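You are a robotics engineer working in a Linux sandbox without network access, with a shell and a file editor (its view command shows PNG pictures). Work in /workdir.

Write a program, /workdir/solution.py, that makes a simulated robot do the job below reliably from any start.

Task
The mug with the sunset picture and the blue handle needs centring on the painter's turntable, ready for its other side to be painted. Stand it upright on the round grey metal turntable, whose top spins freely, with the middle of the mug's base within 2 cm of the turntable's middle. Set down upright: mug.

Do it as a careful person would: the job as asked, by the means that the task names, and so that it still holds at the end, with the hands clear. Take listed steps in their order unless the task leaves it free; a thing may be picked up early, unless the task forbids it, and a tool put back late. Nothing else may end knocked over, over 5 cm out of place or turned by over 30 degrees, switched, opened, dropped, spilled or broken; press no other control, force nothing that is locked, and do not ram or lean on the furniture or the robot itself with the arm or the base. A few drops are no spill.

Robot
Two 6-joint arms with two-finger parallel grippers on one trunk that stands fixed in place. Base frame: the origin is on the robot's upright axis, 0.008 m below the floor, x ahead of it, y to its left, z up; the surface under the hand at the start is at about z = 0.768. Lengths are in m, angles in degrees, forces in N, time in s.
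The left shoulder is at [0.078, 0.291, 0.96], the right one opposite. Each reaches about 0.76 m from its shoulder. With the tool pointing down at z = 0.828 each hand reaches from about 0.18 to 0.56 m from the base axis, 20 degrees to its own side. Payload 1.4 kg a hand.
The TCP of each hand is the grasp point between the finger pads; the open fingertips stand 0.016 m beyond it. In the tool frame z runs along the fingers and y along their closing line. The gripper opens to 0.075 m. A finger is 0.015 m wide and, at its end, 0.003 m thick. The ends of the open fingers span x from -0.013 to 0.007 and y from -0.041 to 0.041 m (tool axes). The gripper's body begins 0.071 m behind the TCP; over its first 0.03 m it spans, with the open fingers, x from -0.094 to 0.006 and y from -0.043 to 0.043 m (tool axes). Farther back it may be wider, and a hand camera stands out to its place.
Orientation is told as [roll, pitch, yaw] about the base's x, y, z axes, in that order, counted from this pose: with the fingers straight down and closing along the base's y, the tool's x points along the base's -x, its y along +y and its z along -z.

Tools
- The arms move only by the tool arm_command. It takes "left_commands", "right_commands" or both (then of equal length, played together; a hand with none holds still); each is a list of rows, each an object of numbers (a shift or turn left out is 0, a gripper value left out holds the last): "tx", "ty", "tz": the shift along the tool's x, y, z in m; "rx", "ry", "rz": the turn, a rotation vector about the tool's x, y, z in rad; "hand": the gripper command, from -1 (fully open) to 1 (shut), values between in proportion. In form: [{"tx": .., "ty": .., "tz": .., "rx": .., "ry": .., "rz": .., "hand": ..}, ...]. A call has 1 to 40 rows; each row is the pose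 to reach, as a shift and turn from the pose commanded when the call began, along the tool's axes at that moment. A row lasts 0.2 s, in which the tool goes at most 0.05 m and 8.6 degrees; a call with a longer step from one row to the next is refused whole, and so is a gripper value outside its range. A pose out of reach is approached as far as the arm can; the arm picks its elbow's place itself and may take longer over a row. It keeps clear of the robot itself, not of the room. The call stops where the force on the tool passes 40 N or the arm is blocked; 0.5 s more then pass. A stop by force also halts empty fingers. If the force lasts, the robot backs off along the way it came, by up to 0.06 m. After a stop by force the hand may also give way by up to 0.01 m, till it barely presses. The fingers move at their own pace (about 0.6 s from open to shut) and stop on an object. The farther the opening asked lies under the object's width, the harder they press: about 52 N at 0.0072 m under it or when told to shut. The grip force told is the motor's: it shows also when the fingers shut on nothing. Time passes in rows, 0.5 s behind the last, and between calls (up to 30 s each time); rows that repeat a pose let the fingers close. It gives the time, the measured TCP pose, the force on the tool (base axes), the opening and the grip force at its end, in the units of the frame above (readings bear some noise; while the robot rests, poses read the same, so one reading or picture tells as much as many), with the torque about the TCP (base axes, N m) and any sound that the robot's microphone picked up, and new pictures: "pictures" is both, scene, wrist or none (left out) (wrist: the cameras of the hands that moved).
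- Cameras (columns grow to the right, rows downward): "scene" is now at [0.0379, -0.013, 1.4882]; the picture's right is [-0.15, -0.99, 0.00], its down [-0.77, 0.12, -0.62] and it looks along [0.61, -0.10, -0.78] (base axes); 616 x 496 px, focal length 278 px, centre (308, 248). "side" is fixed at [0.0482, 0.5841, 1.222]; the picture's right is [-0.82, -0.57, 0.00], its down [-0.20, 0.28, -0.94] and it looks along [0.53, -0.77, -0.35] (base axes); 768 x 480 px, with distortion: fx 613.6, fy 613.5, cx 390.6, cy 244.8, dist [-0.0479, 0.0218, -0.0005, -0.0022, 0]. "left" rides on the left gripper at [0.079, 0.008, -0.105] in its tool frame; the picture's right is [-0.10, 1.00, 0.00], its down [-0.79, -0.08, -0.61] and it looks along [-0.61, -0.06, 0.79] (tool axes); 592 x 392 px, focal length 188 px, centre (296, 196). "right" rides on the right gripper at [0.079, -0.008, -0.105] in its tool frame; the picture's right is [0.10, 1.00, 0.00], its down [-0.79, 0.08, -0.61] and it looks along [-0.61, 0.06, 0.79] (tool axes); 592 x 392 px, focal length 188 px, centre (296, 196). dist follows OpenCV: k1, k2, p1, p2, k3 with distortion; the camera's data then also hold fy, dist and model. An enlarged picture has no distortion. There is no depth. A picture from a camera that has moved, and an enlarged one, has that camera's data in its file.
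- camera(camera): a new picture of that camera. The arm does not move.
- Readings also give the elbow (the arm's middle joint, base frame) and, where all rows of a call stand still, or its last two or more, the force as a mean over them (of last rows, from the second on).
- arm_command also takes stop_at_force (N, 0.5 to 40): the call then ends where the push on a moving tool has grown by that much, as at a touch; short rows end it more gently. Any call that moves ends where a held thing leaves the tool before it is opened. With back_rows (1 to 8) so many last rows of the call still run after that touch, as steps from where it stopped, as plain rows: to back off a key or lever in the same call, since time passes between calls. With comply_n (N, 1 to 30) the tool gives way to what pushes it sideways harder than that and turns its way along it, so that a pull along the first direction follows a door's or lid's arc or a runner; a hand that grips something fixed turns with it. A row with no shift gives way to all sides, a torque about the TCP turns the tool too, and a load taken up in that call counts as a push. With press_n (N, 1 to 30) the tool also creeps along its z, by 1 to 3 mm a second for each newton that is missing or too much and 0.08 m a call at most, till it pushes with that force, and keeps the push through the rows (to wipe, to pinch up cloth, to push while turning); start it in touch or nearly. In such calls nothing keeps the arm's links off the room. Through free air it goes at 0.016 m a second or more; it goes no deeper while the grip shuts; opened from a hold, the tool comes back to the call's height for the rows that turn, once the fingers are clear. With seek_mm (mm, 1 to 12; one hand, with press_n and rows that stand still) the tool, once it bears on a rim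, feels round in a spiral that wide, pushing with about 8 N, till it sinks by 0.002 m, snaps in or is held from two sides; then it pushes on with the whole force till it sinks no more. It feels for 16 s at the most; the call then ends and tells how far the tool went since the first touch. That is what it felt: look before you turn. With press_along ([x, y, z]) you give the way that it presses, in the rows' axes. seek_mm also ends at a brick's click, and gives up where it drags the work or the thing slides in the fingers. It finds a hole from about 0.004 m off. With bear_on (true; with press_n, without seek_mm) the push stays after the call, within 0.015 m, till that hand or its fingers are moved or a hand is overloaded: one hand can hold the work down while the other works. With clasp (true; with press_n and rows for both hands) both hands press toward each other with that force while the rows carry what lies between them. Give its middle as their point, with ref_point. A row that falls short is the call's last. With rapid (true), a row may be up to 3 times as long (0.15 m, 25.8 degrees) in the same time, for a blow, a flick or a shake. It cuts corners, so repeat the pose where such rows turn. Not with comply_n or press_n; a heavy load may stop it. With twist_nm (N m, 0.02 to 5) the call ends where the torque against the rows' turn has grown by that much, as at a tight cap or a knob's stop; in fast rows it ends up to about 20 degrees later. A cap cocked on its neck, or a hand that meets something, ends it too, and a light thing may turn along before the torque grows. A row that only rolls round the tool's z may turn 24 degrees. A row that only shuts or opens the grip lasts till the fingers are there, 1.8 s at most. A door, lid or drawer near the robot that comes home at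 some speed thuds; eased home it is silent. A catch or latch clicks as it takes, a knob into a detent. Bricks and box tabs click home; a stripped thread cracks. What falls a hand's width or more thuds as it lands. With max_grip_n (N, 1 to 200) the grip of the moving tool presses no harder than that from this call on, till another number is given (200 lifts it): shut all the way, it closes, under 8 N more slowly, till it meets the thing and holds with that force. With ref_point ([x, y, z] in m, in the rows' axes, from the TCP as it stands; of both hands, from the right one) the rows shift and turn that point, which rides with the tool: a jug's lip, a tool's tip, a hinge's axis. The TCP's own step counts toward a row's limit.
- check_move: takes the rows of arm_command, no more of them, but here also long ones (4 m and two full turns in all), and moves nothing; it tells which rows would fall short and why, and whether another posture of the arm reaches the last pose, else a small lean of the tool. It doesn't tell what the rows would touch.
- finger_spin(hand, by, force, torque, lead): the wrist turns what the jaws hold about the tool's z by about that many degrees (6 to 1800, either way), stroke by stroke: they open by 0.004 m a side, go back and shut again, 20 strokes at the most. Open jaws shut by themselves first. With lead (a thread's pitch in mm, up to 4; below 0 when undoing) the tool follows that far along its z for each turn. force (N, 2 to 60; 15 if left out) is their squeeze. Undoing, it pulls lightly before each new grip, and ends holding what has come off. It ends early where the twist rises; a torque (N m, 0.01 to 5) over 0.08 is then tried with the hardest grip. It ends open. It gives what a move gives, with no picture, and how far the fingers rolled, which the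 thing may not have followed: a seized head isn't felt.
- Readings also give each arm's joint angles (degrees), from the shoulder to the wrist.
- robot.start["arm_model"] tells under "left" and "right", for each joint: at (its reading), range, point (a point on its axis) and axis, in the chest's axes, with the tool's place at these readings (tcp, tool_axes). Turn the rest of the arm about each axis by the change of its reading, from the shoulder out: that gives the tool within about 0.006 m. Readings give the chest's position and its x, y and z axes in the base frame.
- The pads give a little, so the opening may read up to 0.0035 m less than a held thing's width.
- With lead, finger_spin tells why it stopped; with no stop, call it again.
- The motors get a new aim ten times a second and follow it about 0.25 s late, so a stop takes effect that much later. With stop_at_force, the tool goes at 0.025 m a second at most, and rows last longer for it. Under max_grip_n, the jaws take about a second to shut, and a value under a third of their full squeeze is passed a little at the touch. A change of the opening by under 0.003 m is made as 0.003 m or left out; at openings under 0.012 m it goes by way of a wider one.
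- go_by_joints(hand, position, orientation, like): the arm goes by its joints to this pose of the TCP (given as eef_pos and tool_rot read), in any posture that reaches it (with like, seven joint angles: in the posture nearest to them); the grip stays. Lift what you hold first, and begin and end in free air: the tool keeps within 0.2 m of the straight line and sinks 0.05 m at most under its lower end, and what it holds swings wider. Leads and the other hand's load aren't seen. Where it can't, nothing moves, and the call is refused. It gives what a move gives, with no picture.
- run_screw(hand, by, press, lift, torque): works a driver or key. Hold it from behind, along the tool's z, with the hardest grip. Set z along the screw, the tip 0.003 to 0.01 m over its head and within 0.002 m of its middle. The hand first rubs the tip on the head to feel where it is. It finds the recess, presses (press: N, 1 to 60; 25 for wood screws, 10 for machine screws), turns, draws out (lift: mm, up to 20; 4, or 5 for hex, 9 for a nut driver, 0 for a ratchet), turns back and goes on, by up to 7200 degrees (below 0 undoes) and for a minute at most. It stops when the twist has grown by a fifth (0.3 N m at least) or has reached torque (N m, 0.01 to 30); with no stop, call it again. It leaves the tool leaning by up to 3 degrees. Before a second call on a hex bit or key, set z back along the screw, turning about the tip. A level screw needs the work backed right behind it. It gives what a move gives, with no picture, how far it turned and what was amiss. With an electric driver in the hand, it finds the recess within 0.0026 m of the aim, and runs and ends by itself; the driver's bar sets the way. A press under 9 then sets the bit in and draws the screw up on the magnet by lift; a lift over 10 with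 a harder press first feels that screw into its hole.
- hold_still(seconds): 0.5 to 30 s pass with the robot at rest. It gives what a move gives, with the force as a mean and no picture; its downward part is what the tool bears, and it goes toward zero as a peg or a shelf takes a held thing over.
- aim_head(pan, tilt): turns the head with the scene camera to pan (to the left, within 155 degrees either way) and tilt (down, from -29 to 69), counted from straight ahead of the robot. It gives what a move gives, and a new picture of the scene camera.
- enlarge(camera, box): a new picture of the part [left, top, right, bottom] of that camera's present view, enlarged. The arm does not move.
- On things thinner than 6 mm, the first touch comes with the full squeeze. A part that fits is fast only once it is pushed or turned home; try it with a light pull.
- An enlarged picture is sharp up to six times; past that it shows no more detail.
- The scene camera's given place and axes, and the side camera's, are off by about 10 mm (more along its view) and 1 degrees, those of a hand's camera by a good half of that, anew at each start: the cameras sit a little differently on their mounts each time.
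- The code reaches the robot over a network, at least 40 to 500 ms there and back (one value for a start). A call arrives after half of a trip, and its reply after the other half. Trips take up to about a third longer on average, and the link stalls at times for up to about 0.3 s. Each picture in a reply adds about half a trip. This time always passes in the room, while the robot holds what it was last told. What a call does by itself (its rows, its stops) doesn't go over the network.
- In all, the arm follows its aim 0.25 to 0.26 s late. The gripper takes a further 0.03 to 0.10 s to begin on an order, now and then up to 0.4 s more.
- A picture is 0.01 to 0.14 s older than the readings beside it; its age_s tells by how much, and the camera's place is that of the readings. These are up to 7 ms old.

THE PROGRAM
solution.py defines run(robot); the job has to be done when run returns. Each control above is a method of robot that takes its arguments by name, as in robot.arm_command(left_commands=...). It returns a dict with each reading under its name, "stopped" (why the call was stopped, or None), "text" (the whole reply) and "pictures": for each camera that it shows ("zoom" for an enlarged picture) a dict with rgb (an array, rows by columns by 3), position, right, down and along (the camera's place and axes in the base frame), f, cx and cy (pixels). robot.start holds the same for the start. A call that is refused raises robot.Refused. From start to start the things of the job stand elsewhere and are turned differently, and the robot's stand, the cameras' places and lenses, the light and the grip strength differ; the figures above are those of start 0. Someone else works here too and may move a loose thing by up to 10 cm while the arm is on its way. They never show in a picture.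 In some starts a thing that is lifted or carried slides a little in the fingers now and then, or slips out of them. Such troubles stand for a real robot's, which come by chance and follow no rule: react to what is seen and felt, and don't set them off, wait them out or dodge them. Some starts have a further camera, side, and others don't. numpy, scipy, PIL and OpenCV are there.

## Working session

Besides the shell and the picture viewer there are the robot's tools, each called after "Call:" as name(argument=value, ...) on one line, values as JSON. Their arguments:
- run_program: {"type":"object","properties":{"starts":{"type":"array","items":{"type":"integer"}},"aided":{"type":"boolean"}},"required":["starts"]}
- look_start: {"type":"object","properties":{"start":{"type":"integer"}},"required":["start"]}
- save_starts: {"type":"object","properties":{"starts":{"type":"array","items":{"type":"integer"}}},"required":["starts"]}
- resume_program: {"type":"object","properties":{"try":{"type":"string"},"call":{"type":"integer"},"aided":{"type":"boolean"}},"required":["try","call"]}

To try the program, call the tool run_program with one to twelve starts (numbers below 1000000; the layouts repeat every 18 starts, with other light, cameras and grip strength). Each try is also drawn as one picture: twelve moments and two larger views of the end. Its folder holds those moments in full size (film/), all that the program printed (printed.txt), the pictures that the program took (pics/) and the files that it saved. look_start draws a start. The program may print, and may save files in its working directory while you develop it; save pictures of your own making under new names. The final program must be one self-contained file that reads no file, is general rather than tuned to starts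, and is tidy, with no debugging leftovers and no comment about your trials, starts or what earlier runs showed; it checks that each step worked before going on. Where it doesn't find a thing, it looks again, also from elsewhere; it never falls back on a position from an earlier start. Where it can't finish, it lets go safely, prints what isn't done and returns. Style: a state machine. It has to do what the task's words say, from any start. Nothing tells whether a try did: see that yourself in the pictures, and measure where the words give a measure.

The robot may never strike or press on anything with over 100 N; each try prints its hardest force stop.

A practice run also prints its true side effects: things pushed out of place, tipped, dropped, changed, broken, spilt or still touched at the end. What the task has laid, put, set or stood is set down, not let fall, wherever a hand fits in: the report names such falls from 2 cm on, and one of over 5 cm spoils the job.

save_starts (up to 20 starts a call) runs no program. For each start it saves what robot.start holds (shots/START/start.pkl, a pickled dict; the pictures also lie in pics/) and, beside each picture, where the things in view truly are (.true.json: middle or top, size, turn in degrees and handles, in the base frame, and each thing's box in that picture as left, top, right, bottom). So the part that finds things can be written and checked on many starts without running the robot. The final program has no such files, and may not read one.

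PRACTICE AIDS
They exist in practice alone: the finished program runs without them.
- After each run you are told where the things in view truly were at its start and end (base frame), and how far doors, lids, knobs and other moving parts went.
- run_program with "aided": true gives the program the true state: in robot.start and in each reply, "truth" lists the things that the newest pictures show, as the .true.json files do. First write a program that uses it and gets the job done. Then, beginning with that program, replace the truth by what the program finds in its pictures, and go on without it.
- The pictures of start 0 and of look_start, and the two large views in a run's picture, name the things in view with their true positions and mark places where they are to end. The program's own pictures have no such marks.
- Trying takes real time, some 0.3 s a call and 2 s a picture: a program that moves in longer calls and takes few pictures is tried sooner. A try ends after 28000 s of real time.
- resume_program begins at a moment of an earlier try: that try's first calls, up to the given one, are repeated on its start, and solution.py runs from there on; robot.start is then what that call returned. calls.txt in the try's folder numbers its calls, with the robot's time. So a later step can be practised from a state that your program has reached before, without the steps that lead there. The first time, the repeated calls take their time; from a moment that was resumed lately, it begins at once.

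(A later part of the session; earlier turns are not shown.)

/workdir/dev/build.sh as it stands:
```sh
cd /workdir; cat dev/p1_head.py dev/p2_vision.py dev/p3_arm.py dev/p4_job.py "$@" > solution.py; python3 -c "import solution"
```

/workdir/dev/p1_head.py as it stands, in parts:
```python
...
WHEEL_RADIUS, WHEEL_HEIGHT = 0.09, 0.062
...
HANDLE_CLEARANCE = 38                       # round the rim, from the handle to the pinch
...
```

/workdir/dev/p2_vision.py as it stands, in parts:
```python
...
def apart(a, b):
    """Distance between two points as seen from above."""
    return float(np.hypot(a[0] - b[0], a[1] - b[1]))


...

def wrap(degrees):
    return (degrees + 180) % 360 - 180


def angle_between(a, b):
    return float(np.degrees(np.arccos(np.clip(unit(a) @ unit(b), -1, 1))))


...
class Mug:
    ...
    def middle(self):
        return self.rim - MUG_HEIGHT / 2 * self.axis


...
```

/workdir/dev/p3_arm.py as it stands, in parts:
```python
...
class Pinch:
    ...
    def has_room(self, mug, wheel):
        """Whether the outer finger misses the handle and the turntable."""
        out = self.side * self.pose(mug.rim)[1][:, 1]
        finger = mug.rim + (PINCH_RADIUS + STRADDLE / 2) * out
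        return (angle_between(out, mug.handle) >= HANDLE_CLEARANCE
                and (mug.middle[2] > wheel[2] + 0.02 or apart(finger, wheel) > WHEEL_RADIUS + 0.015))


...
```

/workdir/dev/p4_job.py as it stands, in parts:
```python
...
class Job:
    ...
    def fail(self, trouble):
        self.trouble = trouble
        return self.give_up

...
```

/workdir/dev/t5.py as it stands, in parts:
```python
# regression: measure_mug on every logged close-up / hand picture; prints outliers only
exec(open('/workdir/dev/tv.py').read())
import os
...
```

Call:
run_program(starts=[1000,1001,1002,1003,1004,1005,1006,1007,1008,1009,1010,1011])

```text
start 1000: the program ran to its end; ended at 248 s after 161 calls; force stops 0; side effects: none; picture: runs/016_start1000/film.png
truly, at the start (base frame, m): sunset mug middle [0.581, -0.082, 0.801], turned -85.0 degrees; middle of the banding wheel top [0.594, 0.181, 0.815], turned -85.0 degrees; wheel head middle [0.594, 0.181, 0.809], turned to -0.0 degrees (shut 0.0, open 360.0); banding wheel middle [0.594, 0.181, 0.773], turned -85.0 degrees
truly, at the end (base frame, m): sunset mug middle [0.572, 0.183, 0.863], turned -10.0 degrees; middle of the banding wheel top [0.594, 0.181, 0.815], turned -100.0 degrees
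truly, parts that move: wheel head turns from 0 (shut) to 360 (open) degrees: -0 at the start, -15 to -0 on the way, -14.7 at the end; nib of the black marker slides from 0 (shut) to 3 (open) mm: -0 at the start, -0 to -0 on the way, -0 at the end
carry was interrupted: stopped in row 5 (left hand): the held thing left the tool; the commanded pose is now the measured one
climb was interrupted: stopped in row 6 (left hand): the held thing left the tool; the commanded pose is now the measured one
Done: the mug stands on the turntable, 2 mm from its middle.

start 1001: the program ran to its end; ended at 53 s after 48 calls; force stops 0; side effects: none; picture: runs/016_start1001/film.png
truly, at the start (base frame, m): sunset mug middle [0.541, -0.06, 0.811], turned -83.0 degrees; middle of the banding wheel top [0.532, 0.16, 0.825], turned -83.0 degrees; wheel head middle [0.532, 0.16, 0.819], turned to -0.0 degrees (shut 0.0, open 360.0); banding wheel middle [0.532, 0.16, 0.783], turned -83.0 degrees; black paint marker middle [0.587, -0.236, 0.77], turned -83.0 degrees
truly, at the end (base frame, m): sunset mug middle [0.522, 0.178, 0.873], turned -65.0 degrees; middle of the banding wheel top [0.532, 0.16, 0.825], turned -83.0 degrees; wheel head middle [0.532, 0.16, 0.819], turned to 0.8 degrees (shut 0.0, open 360.0)
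truly, parts that move: wheel head turns from 0 (shut) to 360 (open) degrees: -0 at the start, -0 to 0.8 on the way, 0.8 at the end; nib of the black marker slides from 0 (shut) to 3 (open) mm: -0 at the start, -0 to -0 on the way, -0 at the end
Done: the mug stands on the turntable, 1 mm from its middle.

start 1002: the program ran to its end; ended at 113 s after 79 calls; force stops 0; side effects: none; picture: runs/016_start1002/film.png
truly, at the start (base frame, m): sunset mug middle [0.492, -0.194, 0.814], turned -88.0 degrees; middle of the banding wheel top [0.598, 0.095, 0.828], turned -88.0 degrees; wheel head middle [0.598, 0.095, 0.822], turned to -0.0 degrees (shut 0.0, open 360.0); banding wheel middle [0.598, 0.095, 0.786], turned -88.0 degrees
truly, at the end (base frame, m): sunset mug middle [0.583, 0.109, 0.876], turned -52.0 degrees; middle of the banding wheel top [0.598, 0.095, 0.828], turned -83.0 degrees
truly, parts that move: wheel head turns from 0 (shut) to 360 (open) degrees: -0 at the start, -0 to 5 on the way, 5 at the end; nib of the black marker slides from 0 (shut) to 3 (open) mm: -0 at the start, -0 to -0 on the way, -0 at the end
Done: the mug stands on the turntable, 4 mm from its middle.

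start 1003: the program ran to its end; ended at 57 s after 47 calls; force stops 0; side effects: none; picture: runs/016_start1003/film.png
truly, at the start (base frame, m): sunset mug middle [0.502, -0.138, 0.798], turned -92.0 degrees; middle of the banding wheel top [0.619, 0.075, 0.812], turned -92.0 degrees; wheel head middle [0.619, 0.075, 0.806], turned to -0.0 degrees (shut 0.0, open 360.0); banding wheel middle [0.619, 0.075, 0.77], turned -92.0 degrees
truly, at the end (base frame, m): sunset mug middle [0.611, 0.094, 0.86], turned -73.0 degrees; middle of the banding wheel top [0.619, 0.075, 0.812], turned -87.0 degrees
truly, parts that move: wheel head turns from 0 (shut) to 360 (open) degrees: -0 at the start, -0 to 4.8 on the way, 4.8 at the end; nib of the black marker slides from 0 (shut) to 3 (open) mm: -0 at the start, -0 to -0 on the way, -0 at the end
Done: the mug stands on the turntable, 3 mm from its middle.

start 1004: the program ran to its end; ended at 107 s after 79 calls; force stops 0; side effects: none; picture: runs/016_start1004/film.png
truly, at the start (base frame, m): sunset mug middle [0.521, -0.2, 0.807], turned -89.0 degrees; middle of the banding wheel top [0.57, 0.1, 0.821], turned -89.0 degrees; wheel head middle [0.57, 0.1, 0.815], turned to -0.0 degrees (shut 0.0, open 360.0); banding wheel middle [0.57, 0.1, 0.779], turned -89.0 degrees
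truly, at the end (base frame, m): sunset mug middle [0.552, 0.114, 0.869], turned -37.0 degrees; middle of the banding wheel top [0.57, 0.1, 0.821], turned -89.0 degrees
truly, parts that move: wheel head turns from 0 (shut) to 360 (open) degrees: -0 at the start, -0.2 to -0 on the way, -0.2 at the end; nib of the black marker slides from 0 (shut) to 3 (open) mm: -0 at the start, -0 to -0 on the way, -0 at the end
Done: the mug stands on the turntable, 2 mm from its middle.

start 1005: the program ran to its end; ended at 58 s after 46 calls; force stops 0; side effects: none; picture: runs/016_start1005/film.png
truly, at the start (base frame, m): sunset mug middle [0.478, -0.196, 0.799], turned -97.0 degrees; middle of the banding wheel top [0.615, 0.07, 0.813], turned -97.0 degrees; black paint marker middle [0.576, -0.328, 0.757], turned -97.0 degrees; wheel head middle [0.615, 0.07, 0.807], turned to -0.0 degrees (shut 0.0, open 360.0); banding wheel middle [0.615, 0.07, 0.771], turned -97.0 degrees
truly, at the end (base frame, m): sunset mug middle [0.603, 0.091, 0.861], turned -64.0 degrees; middle of the banding wheel top [0.615, 0.07, 0.813], turned -103.0 degrees; black paint marker middle [0.576, -0.328, 0.757], turned -97.0 degrees
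truly, parts that move: wheel head turns from 0 (shut) to 360 (open) degrees: -0 at the start, -6.4 to -0 on the way, -6.4 at the end; nib of the black marker slides from 0 (shut) to 3 (open) mm: -0 at the start, -0 to -0 on the way, -0 at the end
Done: the mug stands on the turntable, 3 mm from its middle.

start 1006: the program ran to its end; ended at 62 s after 46 calls; force stops 0; side effects: none; picture: runs/016_start1006/film.png
truly, at the start (base frame, m): sunset mug middle [0.49, -0.132, 0.8], turned -89.0 degrees; middle of the banding wheel top [0.571, 0.116, 0.814], turned -89.0 degrees; wheel head middle [0.571, 0.116, 0.808], turned to -0.0 degrees (shut 0.0, open 360.0); banding wheel middle [0.571, 0.116, 0.772], turned -89.0 degrees; black paint marker middle [0.587, -0.284, 0.758], turned -89.0 degrees
truly, at the end (base frame, m): sunset mug middle [0.555, 0.135, 0.862], turned -60.0 degrees; middle of the banding wheel top [0.571, 0.116, 0.814], turned -86.0 degrees
truly, parts that move: wheel head turns from 0 (shut) to 360 (open) degrees: -0 at the start, -0 to 2.9 on the way, 2.9 at the end; nib of the black marker slides from 0 (shut) to 3 (open) mm: -0 at the start, -0 to -0 on the way, -0 at the end
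Done: the mug stands on the turntable, 5 mm from its middle.

start 1007: the program ran to its end; ended at 63 s after 46 calls; force stops 0; side effects: none; picture: runs/016_start1007/film.png
truly, at the start (base frame, m): sunset mug middle [0.529, -0.132, 0.815], turned -89.0 degrees; middle of the banding wheel top [0.561, 0.09, 0.829], turned -89.0 degrees; wheel head middle [0.561, 0.09, 0.822], turned to -0.0 degrees (shut 0.0, open 360.0); banding wheel middle [0.561, 0.09, 0.787], turned -89.0 degrees; black paint marker middle [0.578, -0.31, 0.773], turned -89.0 degrees
truly, at the end (base frame, m): sunset mug middle [0.553, 0.109, 0.877], turned -70.0 degrees; middle of the banding wheel top [0.561, 0.09, 0.829], turned -94.0 degrees; black paint marker middle [0.578, -0.31, 0.773], turned -89.0 degrees
truly, parts that move: wheel head turns from 0 (shut) to 360 (open) degrees: -0 at the start, -5.5 to -0 on the way, -5.5 at the end; nib of the black marker slides from 0 (shut) to 3 (open) mm: -0 at the start, -0 to -0 on the way, -0 at the end
Done: the mug stands on the turntable, 1 mm from its middle.

start 1008: the program ran to its end; ended at 59 s after 44 calls; force stops 0; side effects: none; picture: runs/016_start1008/film.png
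truly, at the start (base frame, m): sunset mug middle [0.416, -0.13, 0.814], turned -91.0 degrees; middle of the banding wheel top [0.557, 0.134, 0.828], turned -91.0 degrees; wheel head middle [0.557, 0.134, 0.822], turned to -0.0 degrees (shut 0.0, open 360.0); banding wheel middle [0.557, 0.134, 0.786], turned -91.0 degrees; black paint marker middle [0.556, -0.266, 0.772], turned -91.0 degrees
truly, at the end (base frame, m): sunset mug middle [0.543, 0.151, 0.876], turned -58.0 degrees; middle of the banding wheel top [0.557, 0.134, 0.828], turned -86.0 degrees; black paint marker middle [0.556, -0.266, 0.772], turned -91.0 degrees
truly, parts that move: wheel head turns from 0 (shut) to 360 (open) degrees: -0 at the start, -0 to 5.6 on the way, 5.6 at the end; nib of the black marker slides from 0 (shut) to 3 (open) mm: -0 at the start, -0 to -0 on the way, -0 at the end
Done: the mug stands on the turntable, 3 mm from its middle.

start 1009: the program ran to its end; ended at 80 s after 49 calls; force stops 0; side effects: none; picture: runs/016_start1009/film.png
truly, at the start (base frame, m): sunset mug middle [0.398, -0.07, 0.809], turned -88.0 degrees; middle of the banding wheel top [0.593, 0.087, 0.823], turned -88.0 degrees; wheel head middle [0.593, 0.087, 0.817], turned to -0.0 degrees (shut 0.0, open 360.0); banding wheel middle [0.593, 0.087, 0.781], turned -88.0 degrees; black paint marker middle [0.612, -0.313, 0.767], turned -88.0 degrees
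truly, at the end (base frame, m): sunset mug middle [0.579, 0.104, 0.871], turned -58.0 degrees; middle of the banding wheel top [0.593, 0.087, 0.823], turned -86.0 degrees
truly, parts that move: wheel head turns from 0 (shut) to 360 (open) degrees: -0 at the start, -0 to 2.5 on the way, 2.2 at the end
Done: the mug stands on the turntable, 4 mm from its middle.

start 1010: the program ran to its end; ended at 98 s after 82 calls; force stops 0; side effects: none; picture: runs/016_start1010/film.png
truly, at the start (base frame, m): sunset mug middle [0.536, -0.1, 0.804], turned -91.0 degrees; middle of the banding wheel top [0.615, 0.108, 0.818], turned -91.0 degrees; wheel head middle [0.615, 0.108, 0.812], turned to -0.0 degrees (shut 0.0, open 360.0); banding wheel middle [0.615, 0.108, 0.776], turned -91.0 degrees; black paint marker middle [0.619, -0.292, 0.762], turned -91.0 degrees
truly, at the end (base frame, m): sunset mug middle [0.605, 0.124, 0.866], turned -51.0 degrees; middle of the banding wheel top [0.615, 0.108, 0.818], turned -80.0 degrees
truly, parts that move: wheel head turns from 0 (shut) to 360 (open) degrees: -0 at the start, -0 to 10.1 on the way, 10.1 at the end; nib of the black marker slides from 0 (shut) to 3 (open) mm: -0 at the start, -0 to -0 on the way, -0 at the end
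Done: the mug stands on the turntable, 5 mm from its middle.

start 1011: the program ran to its end; ended at 64 s after 44 calls; force stops 0; side effects: none; picture: runs/016_start1011/film.png
truly, at the start (base frame, m): sunset mug middle [0.426, -0.155, 0.801], turned -92.0 degrees; middle of the banding wheel top [0.557, 0.066, 0.815], turned -92.0 degrees; wheel head middle [0.557, 0.066, 0.809], turned to -0.0 degrees (shut 0.0, open 360.0); banding wheel middle [0.557, 0.066, 0.773], turned -92.0 degrees; black paint marker middle [0.549, -0.334, 0.76], turned -92.0 degrees
truly, at the end (base frame, m): sunset mug middle [0.547, 0.086, 0.863], turned -68.0 degrees; middle of the banding wheel top [0.557, 0.066, 0.815], turned -97.0 degrees; black paint marker middle [0.549, -0.334, 0.76], turned -92.0 degrees
truly, parts that move: wheel head turns from 0 (shut) to 360 (open) degrees: -0 at the start, -4.4 to -0 on the way, -4.4 at the end; nib of the black marker slides from 0 (shut) to 3 (open) mm: -0 at the start, -0 to -0 on the way, -0 at the end
Done: the mug stands on the turntable, 2 mm from its middle.
```

View /workdir/runs/016_start1000/film.png

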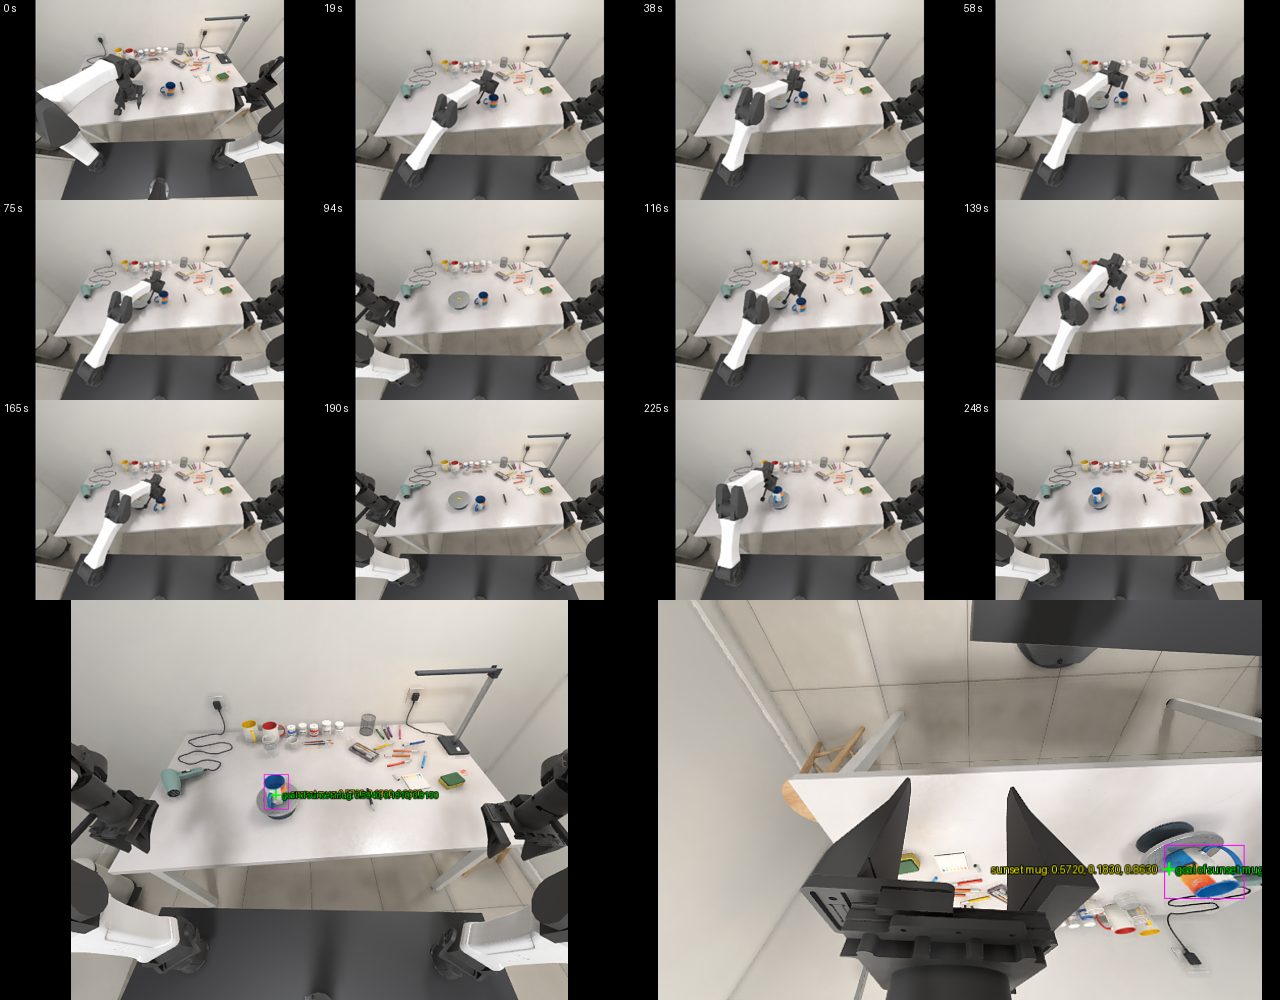

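```bash
cd /workdir; ls runs/016_start1000; cat runs/016_start1000/printed.txt; cp solution.py dev/good_v1.py
```

```text
calls.txt
film
film.png
pics
printed.txt
solution.py
carry was interrupted: stopped in row 5 (left hand): the held thing left the tool; the commanded pose is now the measured one
climb was interrupted: stopped in row 6 (left hand): the held thing left the tool; the commanded pose is now the measured one
Done: the mug stands on the turntable, 2 mm from its middle.
```

```bash
cd /workdir; grep -n "wrap(" dev/*.py | grep -v "_wrap\|p2_vision\|good_v1\|aided" | head; cat dev/extra_b.py; python3 - <<'E'
import sys
sys.path.insert(0,'/workdir/dev'); from ed import sub
sub('p2_vision.py',('''def wrap(degrees):
    return (degrees + 180) % 360 - 180


''',''))
sub('p3_arm.py',('''        return (angle_between(out, mug.handle) >= HANDLE_CLEARANCE
                and (mug.middle[2] > wheel[2] + 0.02 or apart(finger, wheel) > WHEEL_RADIUS + 0.015))
''','''        over_wheel = mug.middle[2] > wheel[2] + 0.02
        beside_wheel = apart(finger, wheel) > WHEEL_RADIUS + 0.015
        return angle_between(out, mug.handle) >= HANDLE_CLEARANCE and (over_wheel or beside_wheel)
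'''))
E
cat > dev/extra_c.py <<'E'

def EXTRA(job):
    import os
    k=int(abs(job.robot.start['left_eef_pos'][0])*1e4+abs(job.robot.start['right_eef_pos'][1])*1e4)%3
    print('MODE',k)
    st={'n':0}
    if k==0:   # the head is blind to the mug in the first survey
        f=job.head.find_mug
        def g():
            st['n']+=1
            return None if st['n']<=5 else f()
        job.head.find_mug=g
    if k==1:   # the head is blind to the wheel in the first survey
        f=job.head.find_wheel
        def g(*a):
            st['n']+=1
            return None if st['n']<=5 else f(*a)
        job.head.find_wheel=g
    if k==2:   # give up while holding over the wheel
        def align():
            return job.fail('test')
        job.align=align
E
sh dev/build.sh dev/harness.py dev/extra_c.py
```

```text
dev/t2.py:18:            print(' ',tag,'%.2fs'%t,None if g is None else '%s %s tilt %d h %d %s'%(mm(g.middle-rim+0.048*UP),np.degrees(g.axis[:2]),m['tilt'],wrap(bearing(g.handle)-m['yaw']-180),np.array(rim_support(v,g.rim,g.axis))),ex)
dev/t5.py:19:            e=g.middle-rim+0.048*UP; ref.setdefault(cam,e); s=rim_support(v,g.rim,g.axis); sup.append(s); h=wrap(bearing(g.handle)-m['yaw']-180)
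def EXTRA(job):
    # first placement lands off centre: opens the fingers low over a random place of the turntable
    rng=np.random.default_rng(int(1e4*job.robot.start['left_eef_pos'][0]+1e5*job.robot.start['pictures']['scene']['position'][2]))
    align=job.align
    def off_align():
        job.align=align
        job.bring(job.wheel+rng.uniform(0.02,0.06)*towards(rng.uniform(0,360))+0.02*UP,step=0.01)
        return job.release
    job.align=off_align
```

Call:
run_program(starts=[75,76,77,78,79,80,81,82], aided=true)

```text
start 75: the program ran to its end; ended at 109 s after 89 calls; force stops 0; side effects: none; picture: runs/017_start75/film.png
truly, at the start (base frame, m): sunset mug middle [0.426, -0.155, 0.813], turned -92.0 degrees; middle of the banding wheel top [0.557, 0.066, 0.827], turned -92.0 degrees; wheel head middle [0.557, 0.066, 0.821], turned to -0.0 degrees (shut 0.0, open 360.0); banding wheel middle [0.557, 0.066, 0.785], turned -92.0 degrees; black paint marker middle [0.549, -0.334, 0.771], turned -92.0 degrees
truly, at the end (base frame, m): sunset mug middle [0.54, 0.078, 0.875], turned -40.0 degrees; middle of the banding wheel top [0.557, 0.066, 0.827], turned -85.0 degrees; black paint marker middle [0.549, -0.334, 0.771], turned -92.0 degrees
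truly, parts that move: wheel head turns from 0 (shut) to 360 (open) degrees: -0 at the start, -0 to 7 on the way, 7 at the end; nib of the black marker slides from 0 (shut) to 3 (open) mm: -0 at the start, -0 to -0 on the way, -0 at the end
survey approach straddle close lift carry release withdraw [cycle] survey inspect | None: 0
MODE 0
carry was interrupted: stopped in row 6 (left hand): the held thing left the tool; the com
Done: the mug stands on the turntable, 1 mm from its middle.

start 76: the program ran to its end; ended at 83 s after 60 calls; force stops 0; side effects: none; picture: runs/017_start76/film.png
truly, at the start (base frame, m): sunset mug middle [0.495, -0.129, 0.801], turned -94.0 degrees; middle of the banding wheel top [0.574, 0.098, 0.815], turned -94.0 degrees; black paint marker middle [0.557, -0.302, 0.76], turned -94.0 degrees; wheel head middle [0.574, 0.098, 0.809], turned to -0.0 degrees (shut 0.0, open 360.0); banding wheel middle [0.574, 0.098, 0.773], turned -94.0 degrees
truly, at the end (base frame, m): sunset mug middle [0.568, 0.112, 0.863], turned -66.0 degrees; middle of the banding wheel top [0.574, 0.098, 0.815], turned -77.0 degrees; black paint marker middle [0.557, -0.302, 0.76], turned -94.0 degrees
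truly, parts that move: wheel head turns from 0 (shut) to 360 (open) degrees: -0 at the start, -0 to 16.1 on the way, 16.1 at the end; nib of the black marker slides from 0 (shut) to 3 (open) mm: -0 at the start, -0 to -0 on the way, -0 at the end
[cycle] survey inspect | None: 0
MODE 1
Done: the mug stands on the turntable, 6 mm from its middle.

start 77: the program ran to its end; ended at 102 s after 71 calls; force stops 0; side effects: none; picture: runs/017_start77/film.png
truly, at the start (base frame, m): sunset mug middle [0.497, -0.153, 0.812], turned -94.0 degrees; middle of the banding wheel top [0.628, 0.09, 0.826], turned -94.0 degrees; wheel head middle [0.628, 0.09, 0.82], turned to -0.0 degrees (shut 0.0, open 360.0); black paint marker middle [0.609, -0.31, 0.77], turned -94.0 degrees; banding wheel middle [0.628, 0.09, 0.784], turned -94.0 degrees
truly, at the end (base frame, m): sunset mug middle [0.434, -0.008, 0.812], turned -71.0 degrees; middle of the banding wheel top [0.628, 0.09, 0.826], turned -94.0 degrees
truly, parts that move: wheel head turns from 0 (shut) to 360 (open) degrees: -0 at the start, -0 to -0 on the way, -0 at the end; nib of the black marker slides from 0 (shut) to 3 (open) mm: -0 at the start, -0 to -0 on the way, -0 at the end
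[relay] survey approach straddle close lift carry climb give_up | None: 0
MODE 2
Not done: the mug is not centred on the turntable, as test.

start 78: the program ran to its end; ended at 77 s after 53 calls; force stops 0; side effects: none; picture: runs/017_start78/film.png
truly, at the start (base frame, m): sunset mug middle [0.536, -0.002, 0.817], turned -85.0 degrees; middle of the banding wheel top [0.576, 0.168, 0.831], turned -85.0 degrees; wheel head middle [0.576, 0.168, 0.825], turned to -0.0 degrees (shut 0.0, open 360.0); banding wheel middle [0.576, 0.168, 0.789], turned -85.0 degrees
truly, at the end (base frame, m): sunset mug middle [0.566, 0.188, 0.879], turned -64.0 degrees; middle of the banding wheel top [0.576, 0.168, 0.831], turned -81.0 degrees
truly, parts that move: wheel head turns from 0 (shut) to 360 (open) degrees: -0 at the start, -0 to 3.6 on the way, 3.6 at the end
[cycle] survey inspect | None: 0
MODE 1
Done: the mug stands on the turntable, 1 mm from its middle.

start 79: the program ran to its end; ended at 68 s after 57 calls; force stops 0; side effects: none; picture: runs/017_start79/film.png
truly, at the start (base frame, m): sunset mug middle [0.377, -0.165, 0.817], turned -90.0 degrees; middle of the banding wheel top [0.553, 0.107, 0.831], turned -90.0 degrees; wheel head middle [0.553, 0.107, 0.824], turned to -0.0 degrees (shut 0.0, open 360.0); banding wheel middle [0.553, 0.107, 0.789], turned -90.0 degrees; black paint marker middle [0.558, -0.293, 0.775], turned -90.0 degrees
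truly, at the end (base frame, m): sunset mug middle [0.545, 0.121, 0.879], turned -65.0 degrees; middle of the banding wheel top [0.553, 0.107, 0.831], turned -84.0 degrees; black paint marker middle [0.558, -0.293, 0.775], turned -90.0 degrees
truly, parts that move: wheel head turns from 0 (shut) to 360 (open) degrees: -0 at the start, -0 to 6.9 on the way, 6.9 at the end; nib of the black marker slides from 0 (shut) to 3 (open) mm: -0 at the start, -0 to -0 on the way, -0 at the end
[cycle] survey inspect | None: 0
MODE 1
Done: the mug stands on the turntable, 5 mm from its middle.

start 80: the program ran to its end; ended at 70 s after 60 calls; force stops 0; side effects: none; picture: runs/017_start80/film.png
truly, at the start (base frame, m): sunset mug middle [0.469, -0.182, 0.803], turned -88.0 degrees; middle of the banding wheel top [0.542, 0.128, 0.817], turned -88.0 degrees; wheel head middle [0.542, 0.128, 0.81], turned to -0.0 degrees (shut 0.0, open 360.0); banding wheel middle [0.542, 0.128, 0.775], turned -88.0 degrees; black paint marker middle [0.565, -0.271, 0.761], turned -88.0 degrees
truly, at the end (base frame, m): sunset mug middle [0.529, 0.143, 0.865], turned -54.0 degrees; middle of the banding wheel top [0.542, 0.128, 0.817], turned -82.0 degrees; black paint marker middle [0.565, -0.271, 0.761], turned -88.0 degrees
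truly, parts that move: wheel head turns from 0 (shut) to 360 (open) degrees: -0 at the start, -0 to 5.5 on the way, 5.5 at the end; nib of the black marker slides from 0 (shut) to 3 (open) mm: -0 at the start, -0 to -0 on the way, -0 at the end
[cycle] survey inspect | None: 0
MODE 0
Done: the mug stands on the turntable, 2 mm from its middle.

start 81: the program ran to its end; ended at 52 s after 32 calls; force stops 0; side effects: none; picture: runs/017_start81/film.png
truly, at the start (base frame, m): sunset mug middle [0.479, -0.135, 0.808], turned -89.0 degrees; middle of the banding wheel top [0.606, 0.156, 0.822], turned -89.0 degrees; wheel head middle [0.606, 0.156, 0.815], turned to -0.0 degrees (shut 0.0, open 360.0); banding wheel middle [0.606, 0.156, 0.78], turned -89.0 degrees
truly, at the end (base frame, m): sunset mug middle [0.483, -0.124, 0.808], turned -91.0 degrees; middle of the banding wheel top [0.606, 0.156, 0.822], turned -89.0 degrees
truly, parts that move: wheel head turns from 0 (shut) to 360 (open) degrees: -0 at the start, -0 to -0 on the way, -0 at the end; nib of the black marker slides from 0 (shut) to 3 (open) mm: -0 at the start, -0 to -0 on the way, -0 at the end
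survey approach straddle close lift carry climb give_up | None: 0
MODE 2
Not done: the mug is not centred on the turntable, as test.

start 82: the program ran to its end; ended at 99 s after 67 calls; force stops 0; side effects: none; picture: runs/017_start82/film.png
truly, at the start (base frame, m): sunset mug middle [0.581, -0.083, 0.808], turned -85.0 degrees; middle of the banding wheel top [0.594, 0.18, 0.822], turned -85.0 degrees; wheel head middle [0.594, 0.18, 0.816], turned to -0.0 degrees (shut 0.0, open 360.0); banding wheel middle [0.594, 0.18, 0.78], turned -85.0 degrees
truly, at the end (base frame, m): sunset mug middle [0.484, 0.005, 0.808], turned -69.0 degrees; middle of the banding wheel top [0.594, 0.18, 0.822], turned -85.0 degrees
truly, parts that move: wheel head turns from 0 (shut) to 360 (open) degrees: -0 at the start, -0 to -0 on the way, -0 at the end; nib of the black marker slides from 0 (shut) to 3 (open) mm: -0 at the start, -0 to -0 on the way, -0 at the end
[relay] survey approach straddle close lift carry climb give_up | None: 0
MODE 2
Not done: the mug is not centred on the turntable, as test.
```

```bash
cd /workdir; sh dev/build.sh; awk 'length>100' solution.py; cp solution.py dev/good_v2.py; tail -5 solution.py
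```

```text
        self.arm.settle(*self.carrying_pose(base), **how)


def run(robot):
    Job(robot).run()
```

Call:
run_program(starts=[2002,2003,2004,2005,2006,2007,2008,2009,2010,2011,2012,2013])

```text
start 2002: the program ran to its end; ended at 55 s after 49 calls; force stops 0; side effects: none; picture: runs/018_start2002/film.png
truly, at the start (base frame, m): sunset mug middle [0.495, -0.129, 0.8], turned -94.0 degrees; middle of the banding wheel top [0.574, 0.098, 0.814], turned -94.0 degrees; wheel head middle [0.574, 0.098, 0.808], turned to -0.0 degrees (shut 0.0, open 360.0); banding wheel middle [0.574, 0.098, 0.772], turned -94.0 degrees; black paint marker middle [0.557, -0.302, 0.758], turned -94.0 degrees
truly, at the end (base frame, m): sunset mug middle [0.565, 0.119, 0.862], turned -72.0 degrees; middle of the banding wheel top [0.574, 0.098, 0.814], turned -94.0 degrees; black paint marker middle [0.557, -0.302, 0.758], turned -94.0 degrees
truly, parts that move: wheel head turns from 0 (shut) to 360 (open) degrees: -0 at the start, -0.1 to -0 on the way, -0.1 at the end; nib of the black marker slides from 0 (shut) to 3 (open) mm: -0 at the start, -0 to -0 on the way, -0 at the end
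Done: the mug stands on the turntable, 2 mm from its middle.

start 2003: the program ran to its end; ended at 60 s after 48 calls; force stops 0; side effects: none; picture: runs/018_start2003/film.png
truly, at the start (base frame, m): sunset mug middle [0.497, -0.153, 0.803], turned -94.0 degrees; middle of the banding wheel top [0.628, 0.09, 0.817], turned -94.0 degrees; wheel head middle [0.628, 0.09, 0.811], turned to -0.0 degrees (shut 0.0, open 360.0); banding wheel middle [0.628, 0.09, 0.775], turned -94.0 degrees; black paint marker middle [0.609, -0.31, 0.762], turned -94.0 degrees
truly, at the end (base frame, m): sunset mug middle [0.619, 0.11, 0.865], turned -66.0 degrees; middle of the banding wheel top [0.628, 0.09, 0.817], turned -94.0 degrees
truly, parts that move: wheel head turns from 0 (shut) to 360 (open) degrees: -0 at the start, -0.6 to -0 on the way, -0.5 at the end; nib of the black marker slides from 0 (shut) to 3 (open) mm: -0 at the start, -0 to -0 on the way, -0 at the end
Done: the mug stands on the turntable, 1 mm from its middle.

start 2004: the program ran to its end; ended at 72 s after 47 calls; force stops 0; side effects: none; picture: runs/018_start2004/film.png
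truly, at the start (base frame, m): sunset mug middle [0.536, -0.002, 0.809], turned -85.0 degrees; middle of the banding wheel top [0.576, 0.168, 0.823], turned -85.0 degrees; wheel head middle [0.576, 0.168, 0.817], turned to -0.0 degrees (shut 0.0, open 360.0); banding wheel middle [0.576, 0.168, 0.781], turned -85.0 degrees
truly, at the end (base frame, m): sunset mug middle [0.563, 0.188, 0.871], turned -59.0 degrees; middle of the banding wheel top [0.576, 0.168, 0.823], turned -83.0 degrees
truly, parts that move: wheel head turns from 0 (shut) to 360 (open) degrees: -0 at the start, -0 to 1.7 on the way, 1.7 at the end; nib of the black marker slides from 0 (shut) to 3 (open) mm: -0 at the start, -0 to -0 on the way, -0 at the end
Done: the mug stands on the turntable, 3 mm from its middle.

start 2005: the program ran to its end; ended at 69 s after 49 calls; force stops 0; side effects: none; picture: runs/018_start2005/film.png
truly, at the start (base frame, m): sunset mug middle [0.377, -0.165, 0.812], turned -90.0 degrees; middle of the banding wheel top [0.553, 0.107, 0.826], turned -90.0 degrees; wheel head middle [0.553, 0.107, 0.819], turned to -0.0 degrees (shut 0.0, open 360.0); banding wheel middle [0.553, 0.107, 0.784], turned -90.0 degrees; black paint marker middle [0.558, -0.293, 0.77], turned -90.0 degrees
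truly, at the end (base frame, m): sunset mug middle [0.541, 0.127, 0.874], turned -60.0 degrees; middle of the banding wheel top [0.553, 0.107, 0.826], turned -95.0 degrees; black paint marker middle [0.558, -0.293, 0.77], turned -90.0 degrees
truly, parts that move: wheel head turns from 0 (shut) to 360 (open) degrees: -0 at the start, -4.4 to -0 on the way, -4.4 at the end; nib of the black marker slides from 0 (shut) to 3 (open) mm: -0 at the start, -0 to -0 on the way, -0 at the end
Done: the mug stands on the turntable, 2 mm from its middle.

start 2006: the program ran to its end; ended at 110 s after 69 calls; force stops 0; side effects: none; picture: runs/018_start2006/film.png
truly, at the start (base frame, m): sunset mug middle [0.469, -0.182, 0.814], turned -88.0 degrees; middle of the banding wheel top [0.542, 0.128, 0.828], turned -88.0 degrees; wheel head middle [0.542, 0.128, 0.822], turned to -0.0 degrees (shut 0.0, open 360.0); banding wheel middle [0.542, 0.128, 0.786], turned -88.0 degrees; black paint marker middle [0.565, -0.271, 0.772], turned -88.0 degrees
truly, at the end (base frame, m): sunset mug middle [0.526, 0.146, 0.876], turned -52.0 degrees; middle of the banding wheel top [0.542, 0.128, 0.828], turned -92.0 degrees; black paint marker middle [0.565, -0.271, 0.772], turned -88.0 degrees
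truly, parts that move: wheel head turns from 0 (shut) to 360 (open) degrees: -0 at the start, -4 to -0 on the way, -3.9 at the end; nib of the black marker slides from 0 (shut) to 3 (open) mm: -0 at the start, -0 to -0 on the way, -0 at the end
lift was interrupted: stopped in row 2 (left hand): the held thing left the tool; the commanded pose is now the measured one
Done: the mug stands on the turntable, 4 mm from its middle.

start 2007: the program ran to its end; ended at 53 s after 49 calls; force stops 0; side effects: none; picture: runs/018_start2007/film.png
truly, at the start (base frame, m): sunset mug middle [0.479, -0.135, 0.816], turned -89.0 degrees; middle of the banding wheel top [0.606, 0.156, 0.83], turned -89.0 degrees; wheel head middle [0.606, 0.156, 0.823], turned to -0.0 degrees (shut 0.0, open 360.0); banding wheel middle [0.606, 0.156, 0.788], turned -89.0 degrees
truly, at the end (base frame, m): sunset mug middle [0.589, 0.173, 0.878], turned -45.0 degrees; middle of the banding wheel top [0.606, 0.156, 0.83], turned -83.0 degrees
truly, parts that move: wheel head turns from 0 (shut) to 360 (open) degrees: -0 at the start, -2.3 to 6.1 on the way, 6.1 at the end; nib of the black marker slides from 0 (shut) to 3 (open) mm: -0 at the start, -0 to -0 on the way, -0 at the end
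Done: the mug stands on the turntable, 2 mm from its middle.

start 2008: the program ran to its end; ended at 136 s after 105 calls; force stops 0; side effects: none; picture: runs/018_start2008/film.png
truly, at the start (base frame, m): sunset mug middle [0.581, -0.083, 0.806], turned -85.0 degrees; middle of the banding wheel top [0.594, 0.18, 0.82], turned -85.0 degrees; wheel head middle [0.594, 0.18, 0.814], turned to -0.0 degrees (shut 0.0, open 360.0); banding wheel middle [0.594, 0.18, 0.778], turned -85.0 degrees
truly, at the end (base frame, m): sunset mug middle [0.58, 0.199, 0.868], turned -54.0 degrees; middle of the banding wheel top [0.594, 0.18, 0.82], turned -85.0 degrees
truly, parts that move: wheel head turns from 0 (shut) to 360 (open) degrees: -0 at the start, -0.1 to 0.4 on the way, -0.1 at the end; nib of the black marker slides from 0 (shut) to 3 (open) mm: -0 at the start, -0 to -0 on the way, -0 at the end
Done: the mug stands on the turntable, 2 mm from its middle.

start 2009: the program ran to its end; ended at 48 s after 44 calls; force stops 0; side effects: none; picture: runs/018_start2009/film.png
truly, at the start (base frame, m): sunset mug middle [0.541, -0.061, 0.802], turned -83.0 degrees; middle of the banding wheel top [0.532, 0.16, 0.816], turned -83.0 degrees; wheel head middle [0.532, 0.16, 0.81], turned to -0.0 degrees (shut 0.0, open 360.0); banding wheel middle [0.532, 0.16, 0.774], turned -83.0 degrees
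truly, at the end (base frame, m): sunset mug middle [0.517, 0.179, 0.864], turned -61.0 degrees; middle of the banding wheel top [0.532, 0.16, 0.816], turned -82.0 degrees; wheel head middle [0.532, 0.16, 0.81], turned to 0.9 degrees (shut 0.0, open 360.0)
truly, parts that move: wheel head turns from 0 (shut) to 360 (open) degrees: -0 at the start, -0 to 0.9 on the way, 0.9 at the end; nib of the black marker slides from 0 (shut) to 3 (open) mm: -0 at the start, -0 to -0 on the way, -0 at the end
Done: the mug stands on the turntable, 5 mm from its middle.

start 2010: the program ran to its end; ended at 107 s after 82 calls; force stops 0; side effects: none; picture: runs/018_start2010/film.png
truly, at the start (base frame, m): sunset mug middle [0.492, -0.194, 0.813], turned -88.0 degrees; middle of the banding wheel top [0.598, 0.095, 0.827], turned -88.0 degrees; wheel head middle [0.598, 0.095, 0.821], turned to -0.0 degrees (shut 0.0, open 360.0); banding wheel middle [0.598, 0.095, 0.785], turned -88.0 degrees
truly, at the end (base frame, m): sunset mug middle [0.581, 0.11, 0.875], turned -44.0 degrees; middle of the banding wheel top [0.598, 0.095, 0.827], turned -84.0 degrees
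truly, parts that move: wheel head turns from 0 (shut) to 360 (open) degrees: -0 at the start, -0 to 3.6 on the way, 3.6 at the end; nib of the black marker slides from 0 (shut) to 3 (open) mm: -0 at the start, -0 to -0 on the way, -0 at the end
Done: the mug stands on the turntable, 2 mm from its middle.

start 2011: the program ran to its end; ended at 59 s after 47 calls; force stops 0; side effects: none; picture: runs/018_start2011/film.png
truly, at the start (base frame, m): sunset mug middle [0.502, -0.138, 0.813], turned -92.0 degrees; middle of the banding wheel top [0.619, 0.075, 0.827], turned -92.0 degrees; wheel head middle [0.619, 0.075, 0.821], turned to -0.0 degrees (shut 0.0, open 360.0); banding wheel middle [0.619, 0.075, 0.785], turned -92.0 degrees; black paint marker middle [0.614, -0.325, 0.771], turned -92.0 degrees
truly, at the end (base frame, m): sunset mug middle [0.612, 0.096, 0.875], turned -68.0 degrees; middle of the banding wheel top [0.619, 0.075, 0.827], turned -95.0 degrees
truly, parts that move: wheel head turns from 0 (shut) to 360 (open) degrees: -0 at the start, -3.2 to -0 on the way, -3 at the end; nib of the black marker slides from 0 (shut) to 3 (open) mm: -0 at the start, -0 to -0 on the way, -0 at the end
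Done: the mug stands on the turntable, 2 mm from its middle.

start 2012: the program ran to its end; ended at 90 s after 76 calls; force stops 0; side effects: none; picture: runs/018_start2012/film.png
truly, at the start (base frame, m): sunset mug middle [0.521, -0.2, 0.8], turned -89.0 degrees; middle of the banding wheel top [0.57, 0.1, 0.814], turned -89.0 degrees; black paint marker middle [0.583, -0.3, 0.758], turned -89.0 degrees; wheel head middle [0.57, 0.1, 0.808], turned to -0.0 degrees (shut 0.0, open 360.0); banding wheel middle [0.57, 0.1, 0.772], turned -89.0 degrees
truly, at the end (base frame, m): sunset mug middle [0.555, 0.118, 0.862], turned -43.0 degrees; middle of the banding wheel top [0.57, 0.1, 0.814], turned -91.0 degrees
truly, parts that move: wheel head turns from 0 (shut) to 360 (open) degrees: -0 at the start, -3 to -0 on the way, -2 at the end; nib of the black marker slides from 0 (shut) to 3 (open) mm: -0 at the start, -0 to -0 on the way, -0 at the end
Done: the mug stands on the turntable, 4 mm from its middle.

start 2013: the program ran to its end; ended at 74 s after 46 calls; force stops 0; side effects: none; picture: runs/018_start2013/film.png
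truly, at the start (base frame, m): sunset mug middle [0.478, -0.196, 0.813], turned -97.0 degrees; middle of the banding wheel top [0.615, 0.07, 0.827], turned -97.0 degrees; wheel head middle [0.615, 0.07, 0.821], turned to -0.0 degrees (shut 0.0, open 360.0); banding wheel middle [0.615, 0.07, 0.785], turned -97.0 degrees; black paint marker middle [0.576, -0.328, 0.772], turned -97.0 degrees
truly, at the end (base frame, m): sunset mug middle [0.602, 0.09, 0.875], turned -66.0 degrees; middle of the banding wheel top [0.615, 0.07, 0.827], turned -100.0 degrees; black paint marker middle [0.576, -0.328, 0.772], turned -97.0 degrees
truly, parts that move: wheel head turns from 0 (shut) to 360 (open) degrees: -0 at the start, -3.1 to -0 on the way, -3.1 at the end; nib of the black marker slides from 0 (shut) to 3 (open) mm: -0 at the start, -0 to -0 on the way, -0 at the end
Done: the mug stands on the turntable, 4 mm from its middle.
```

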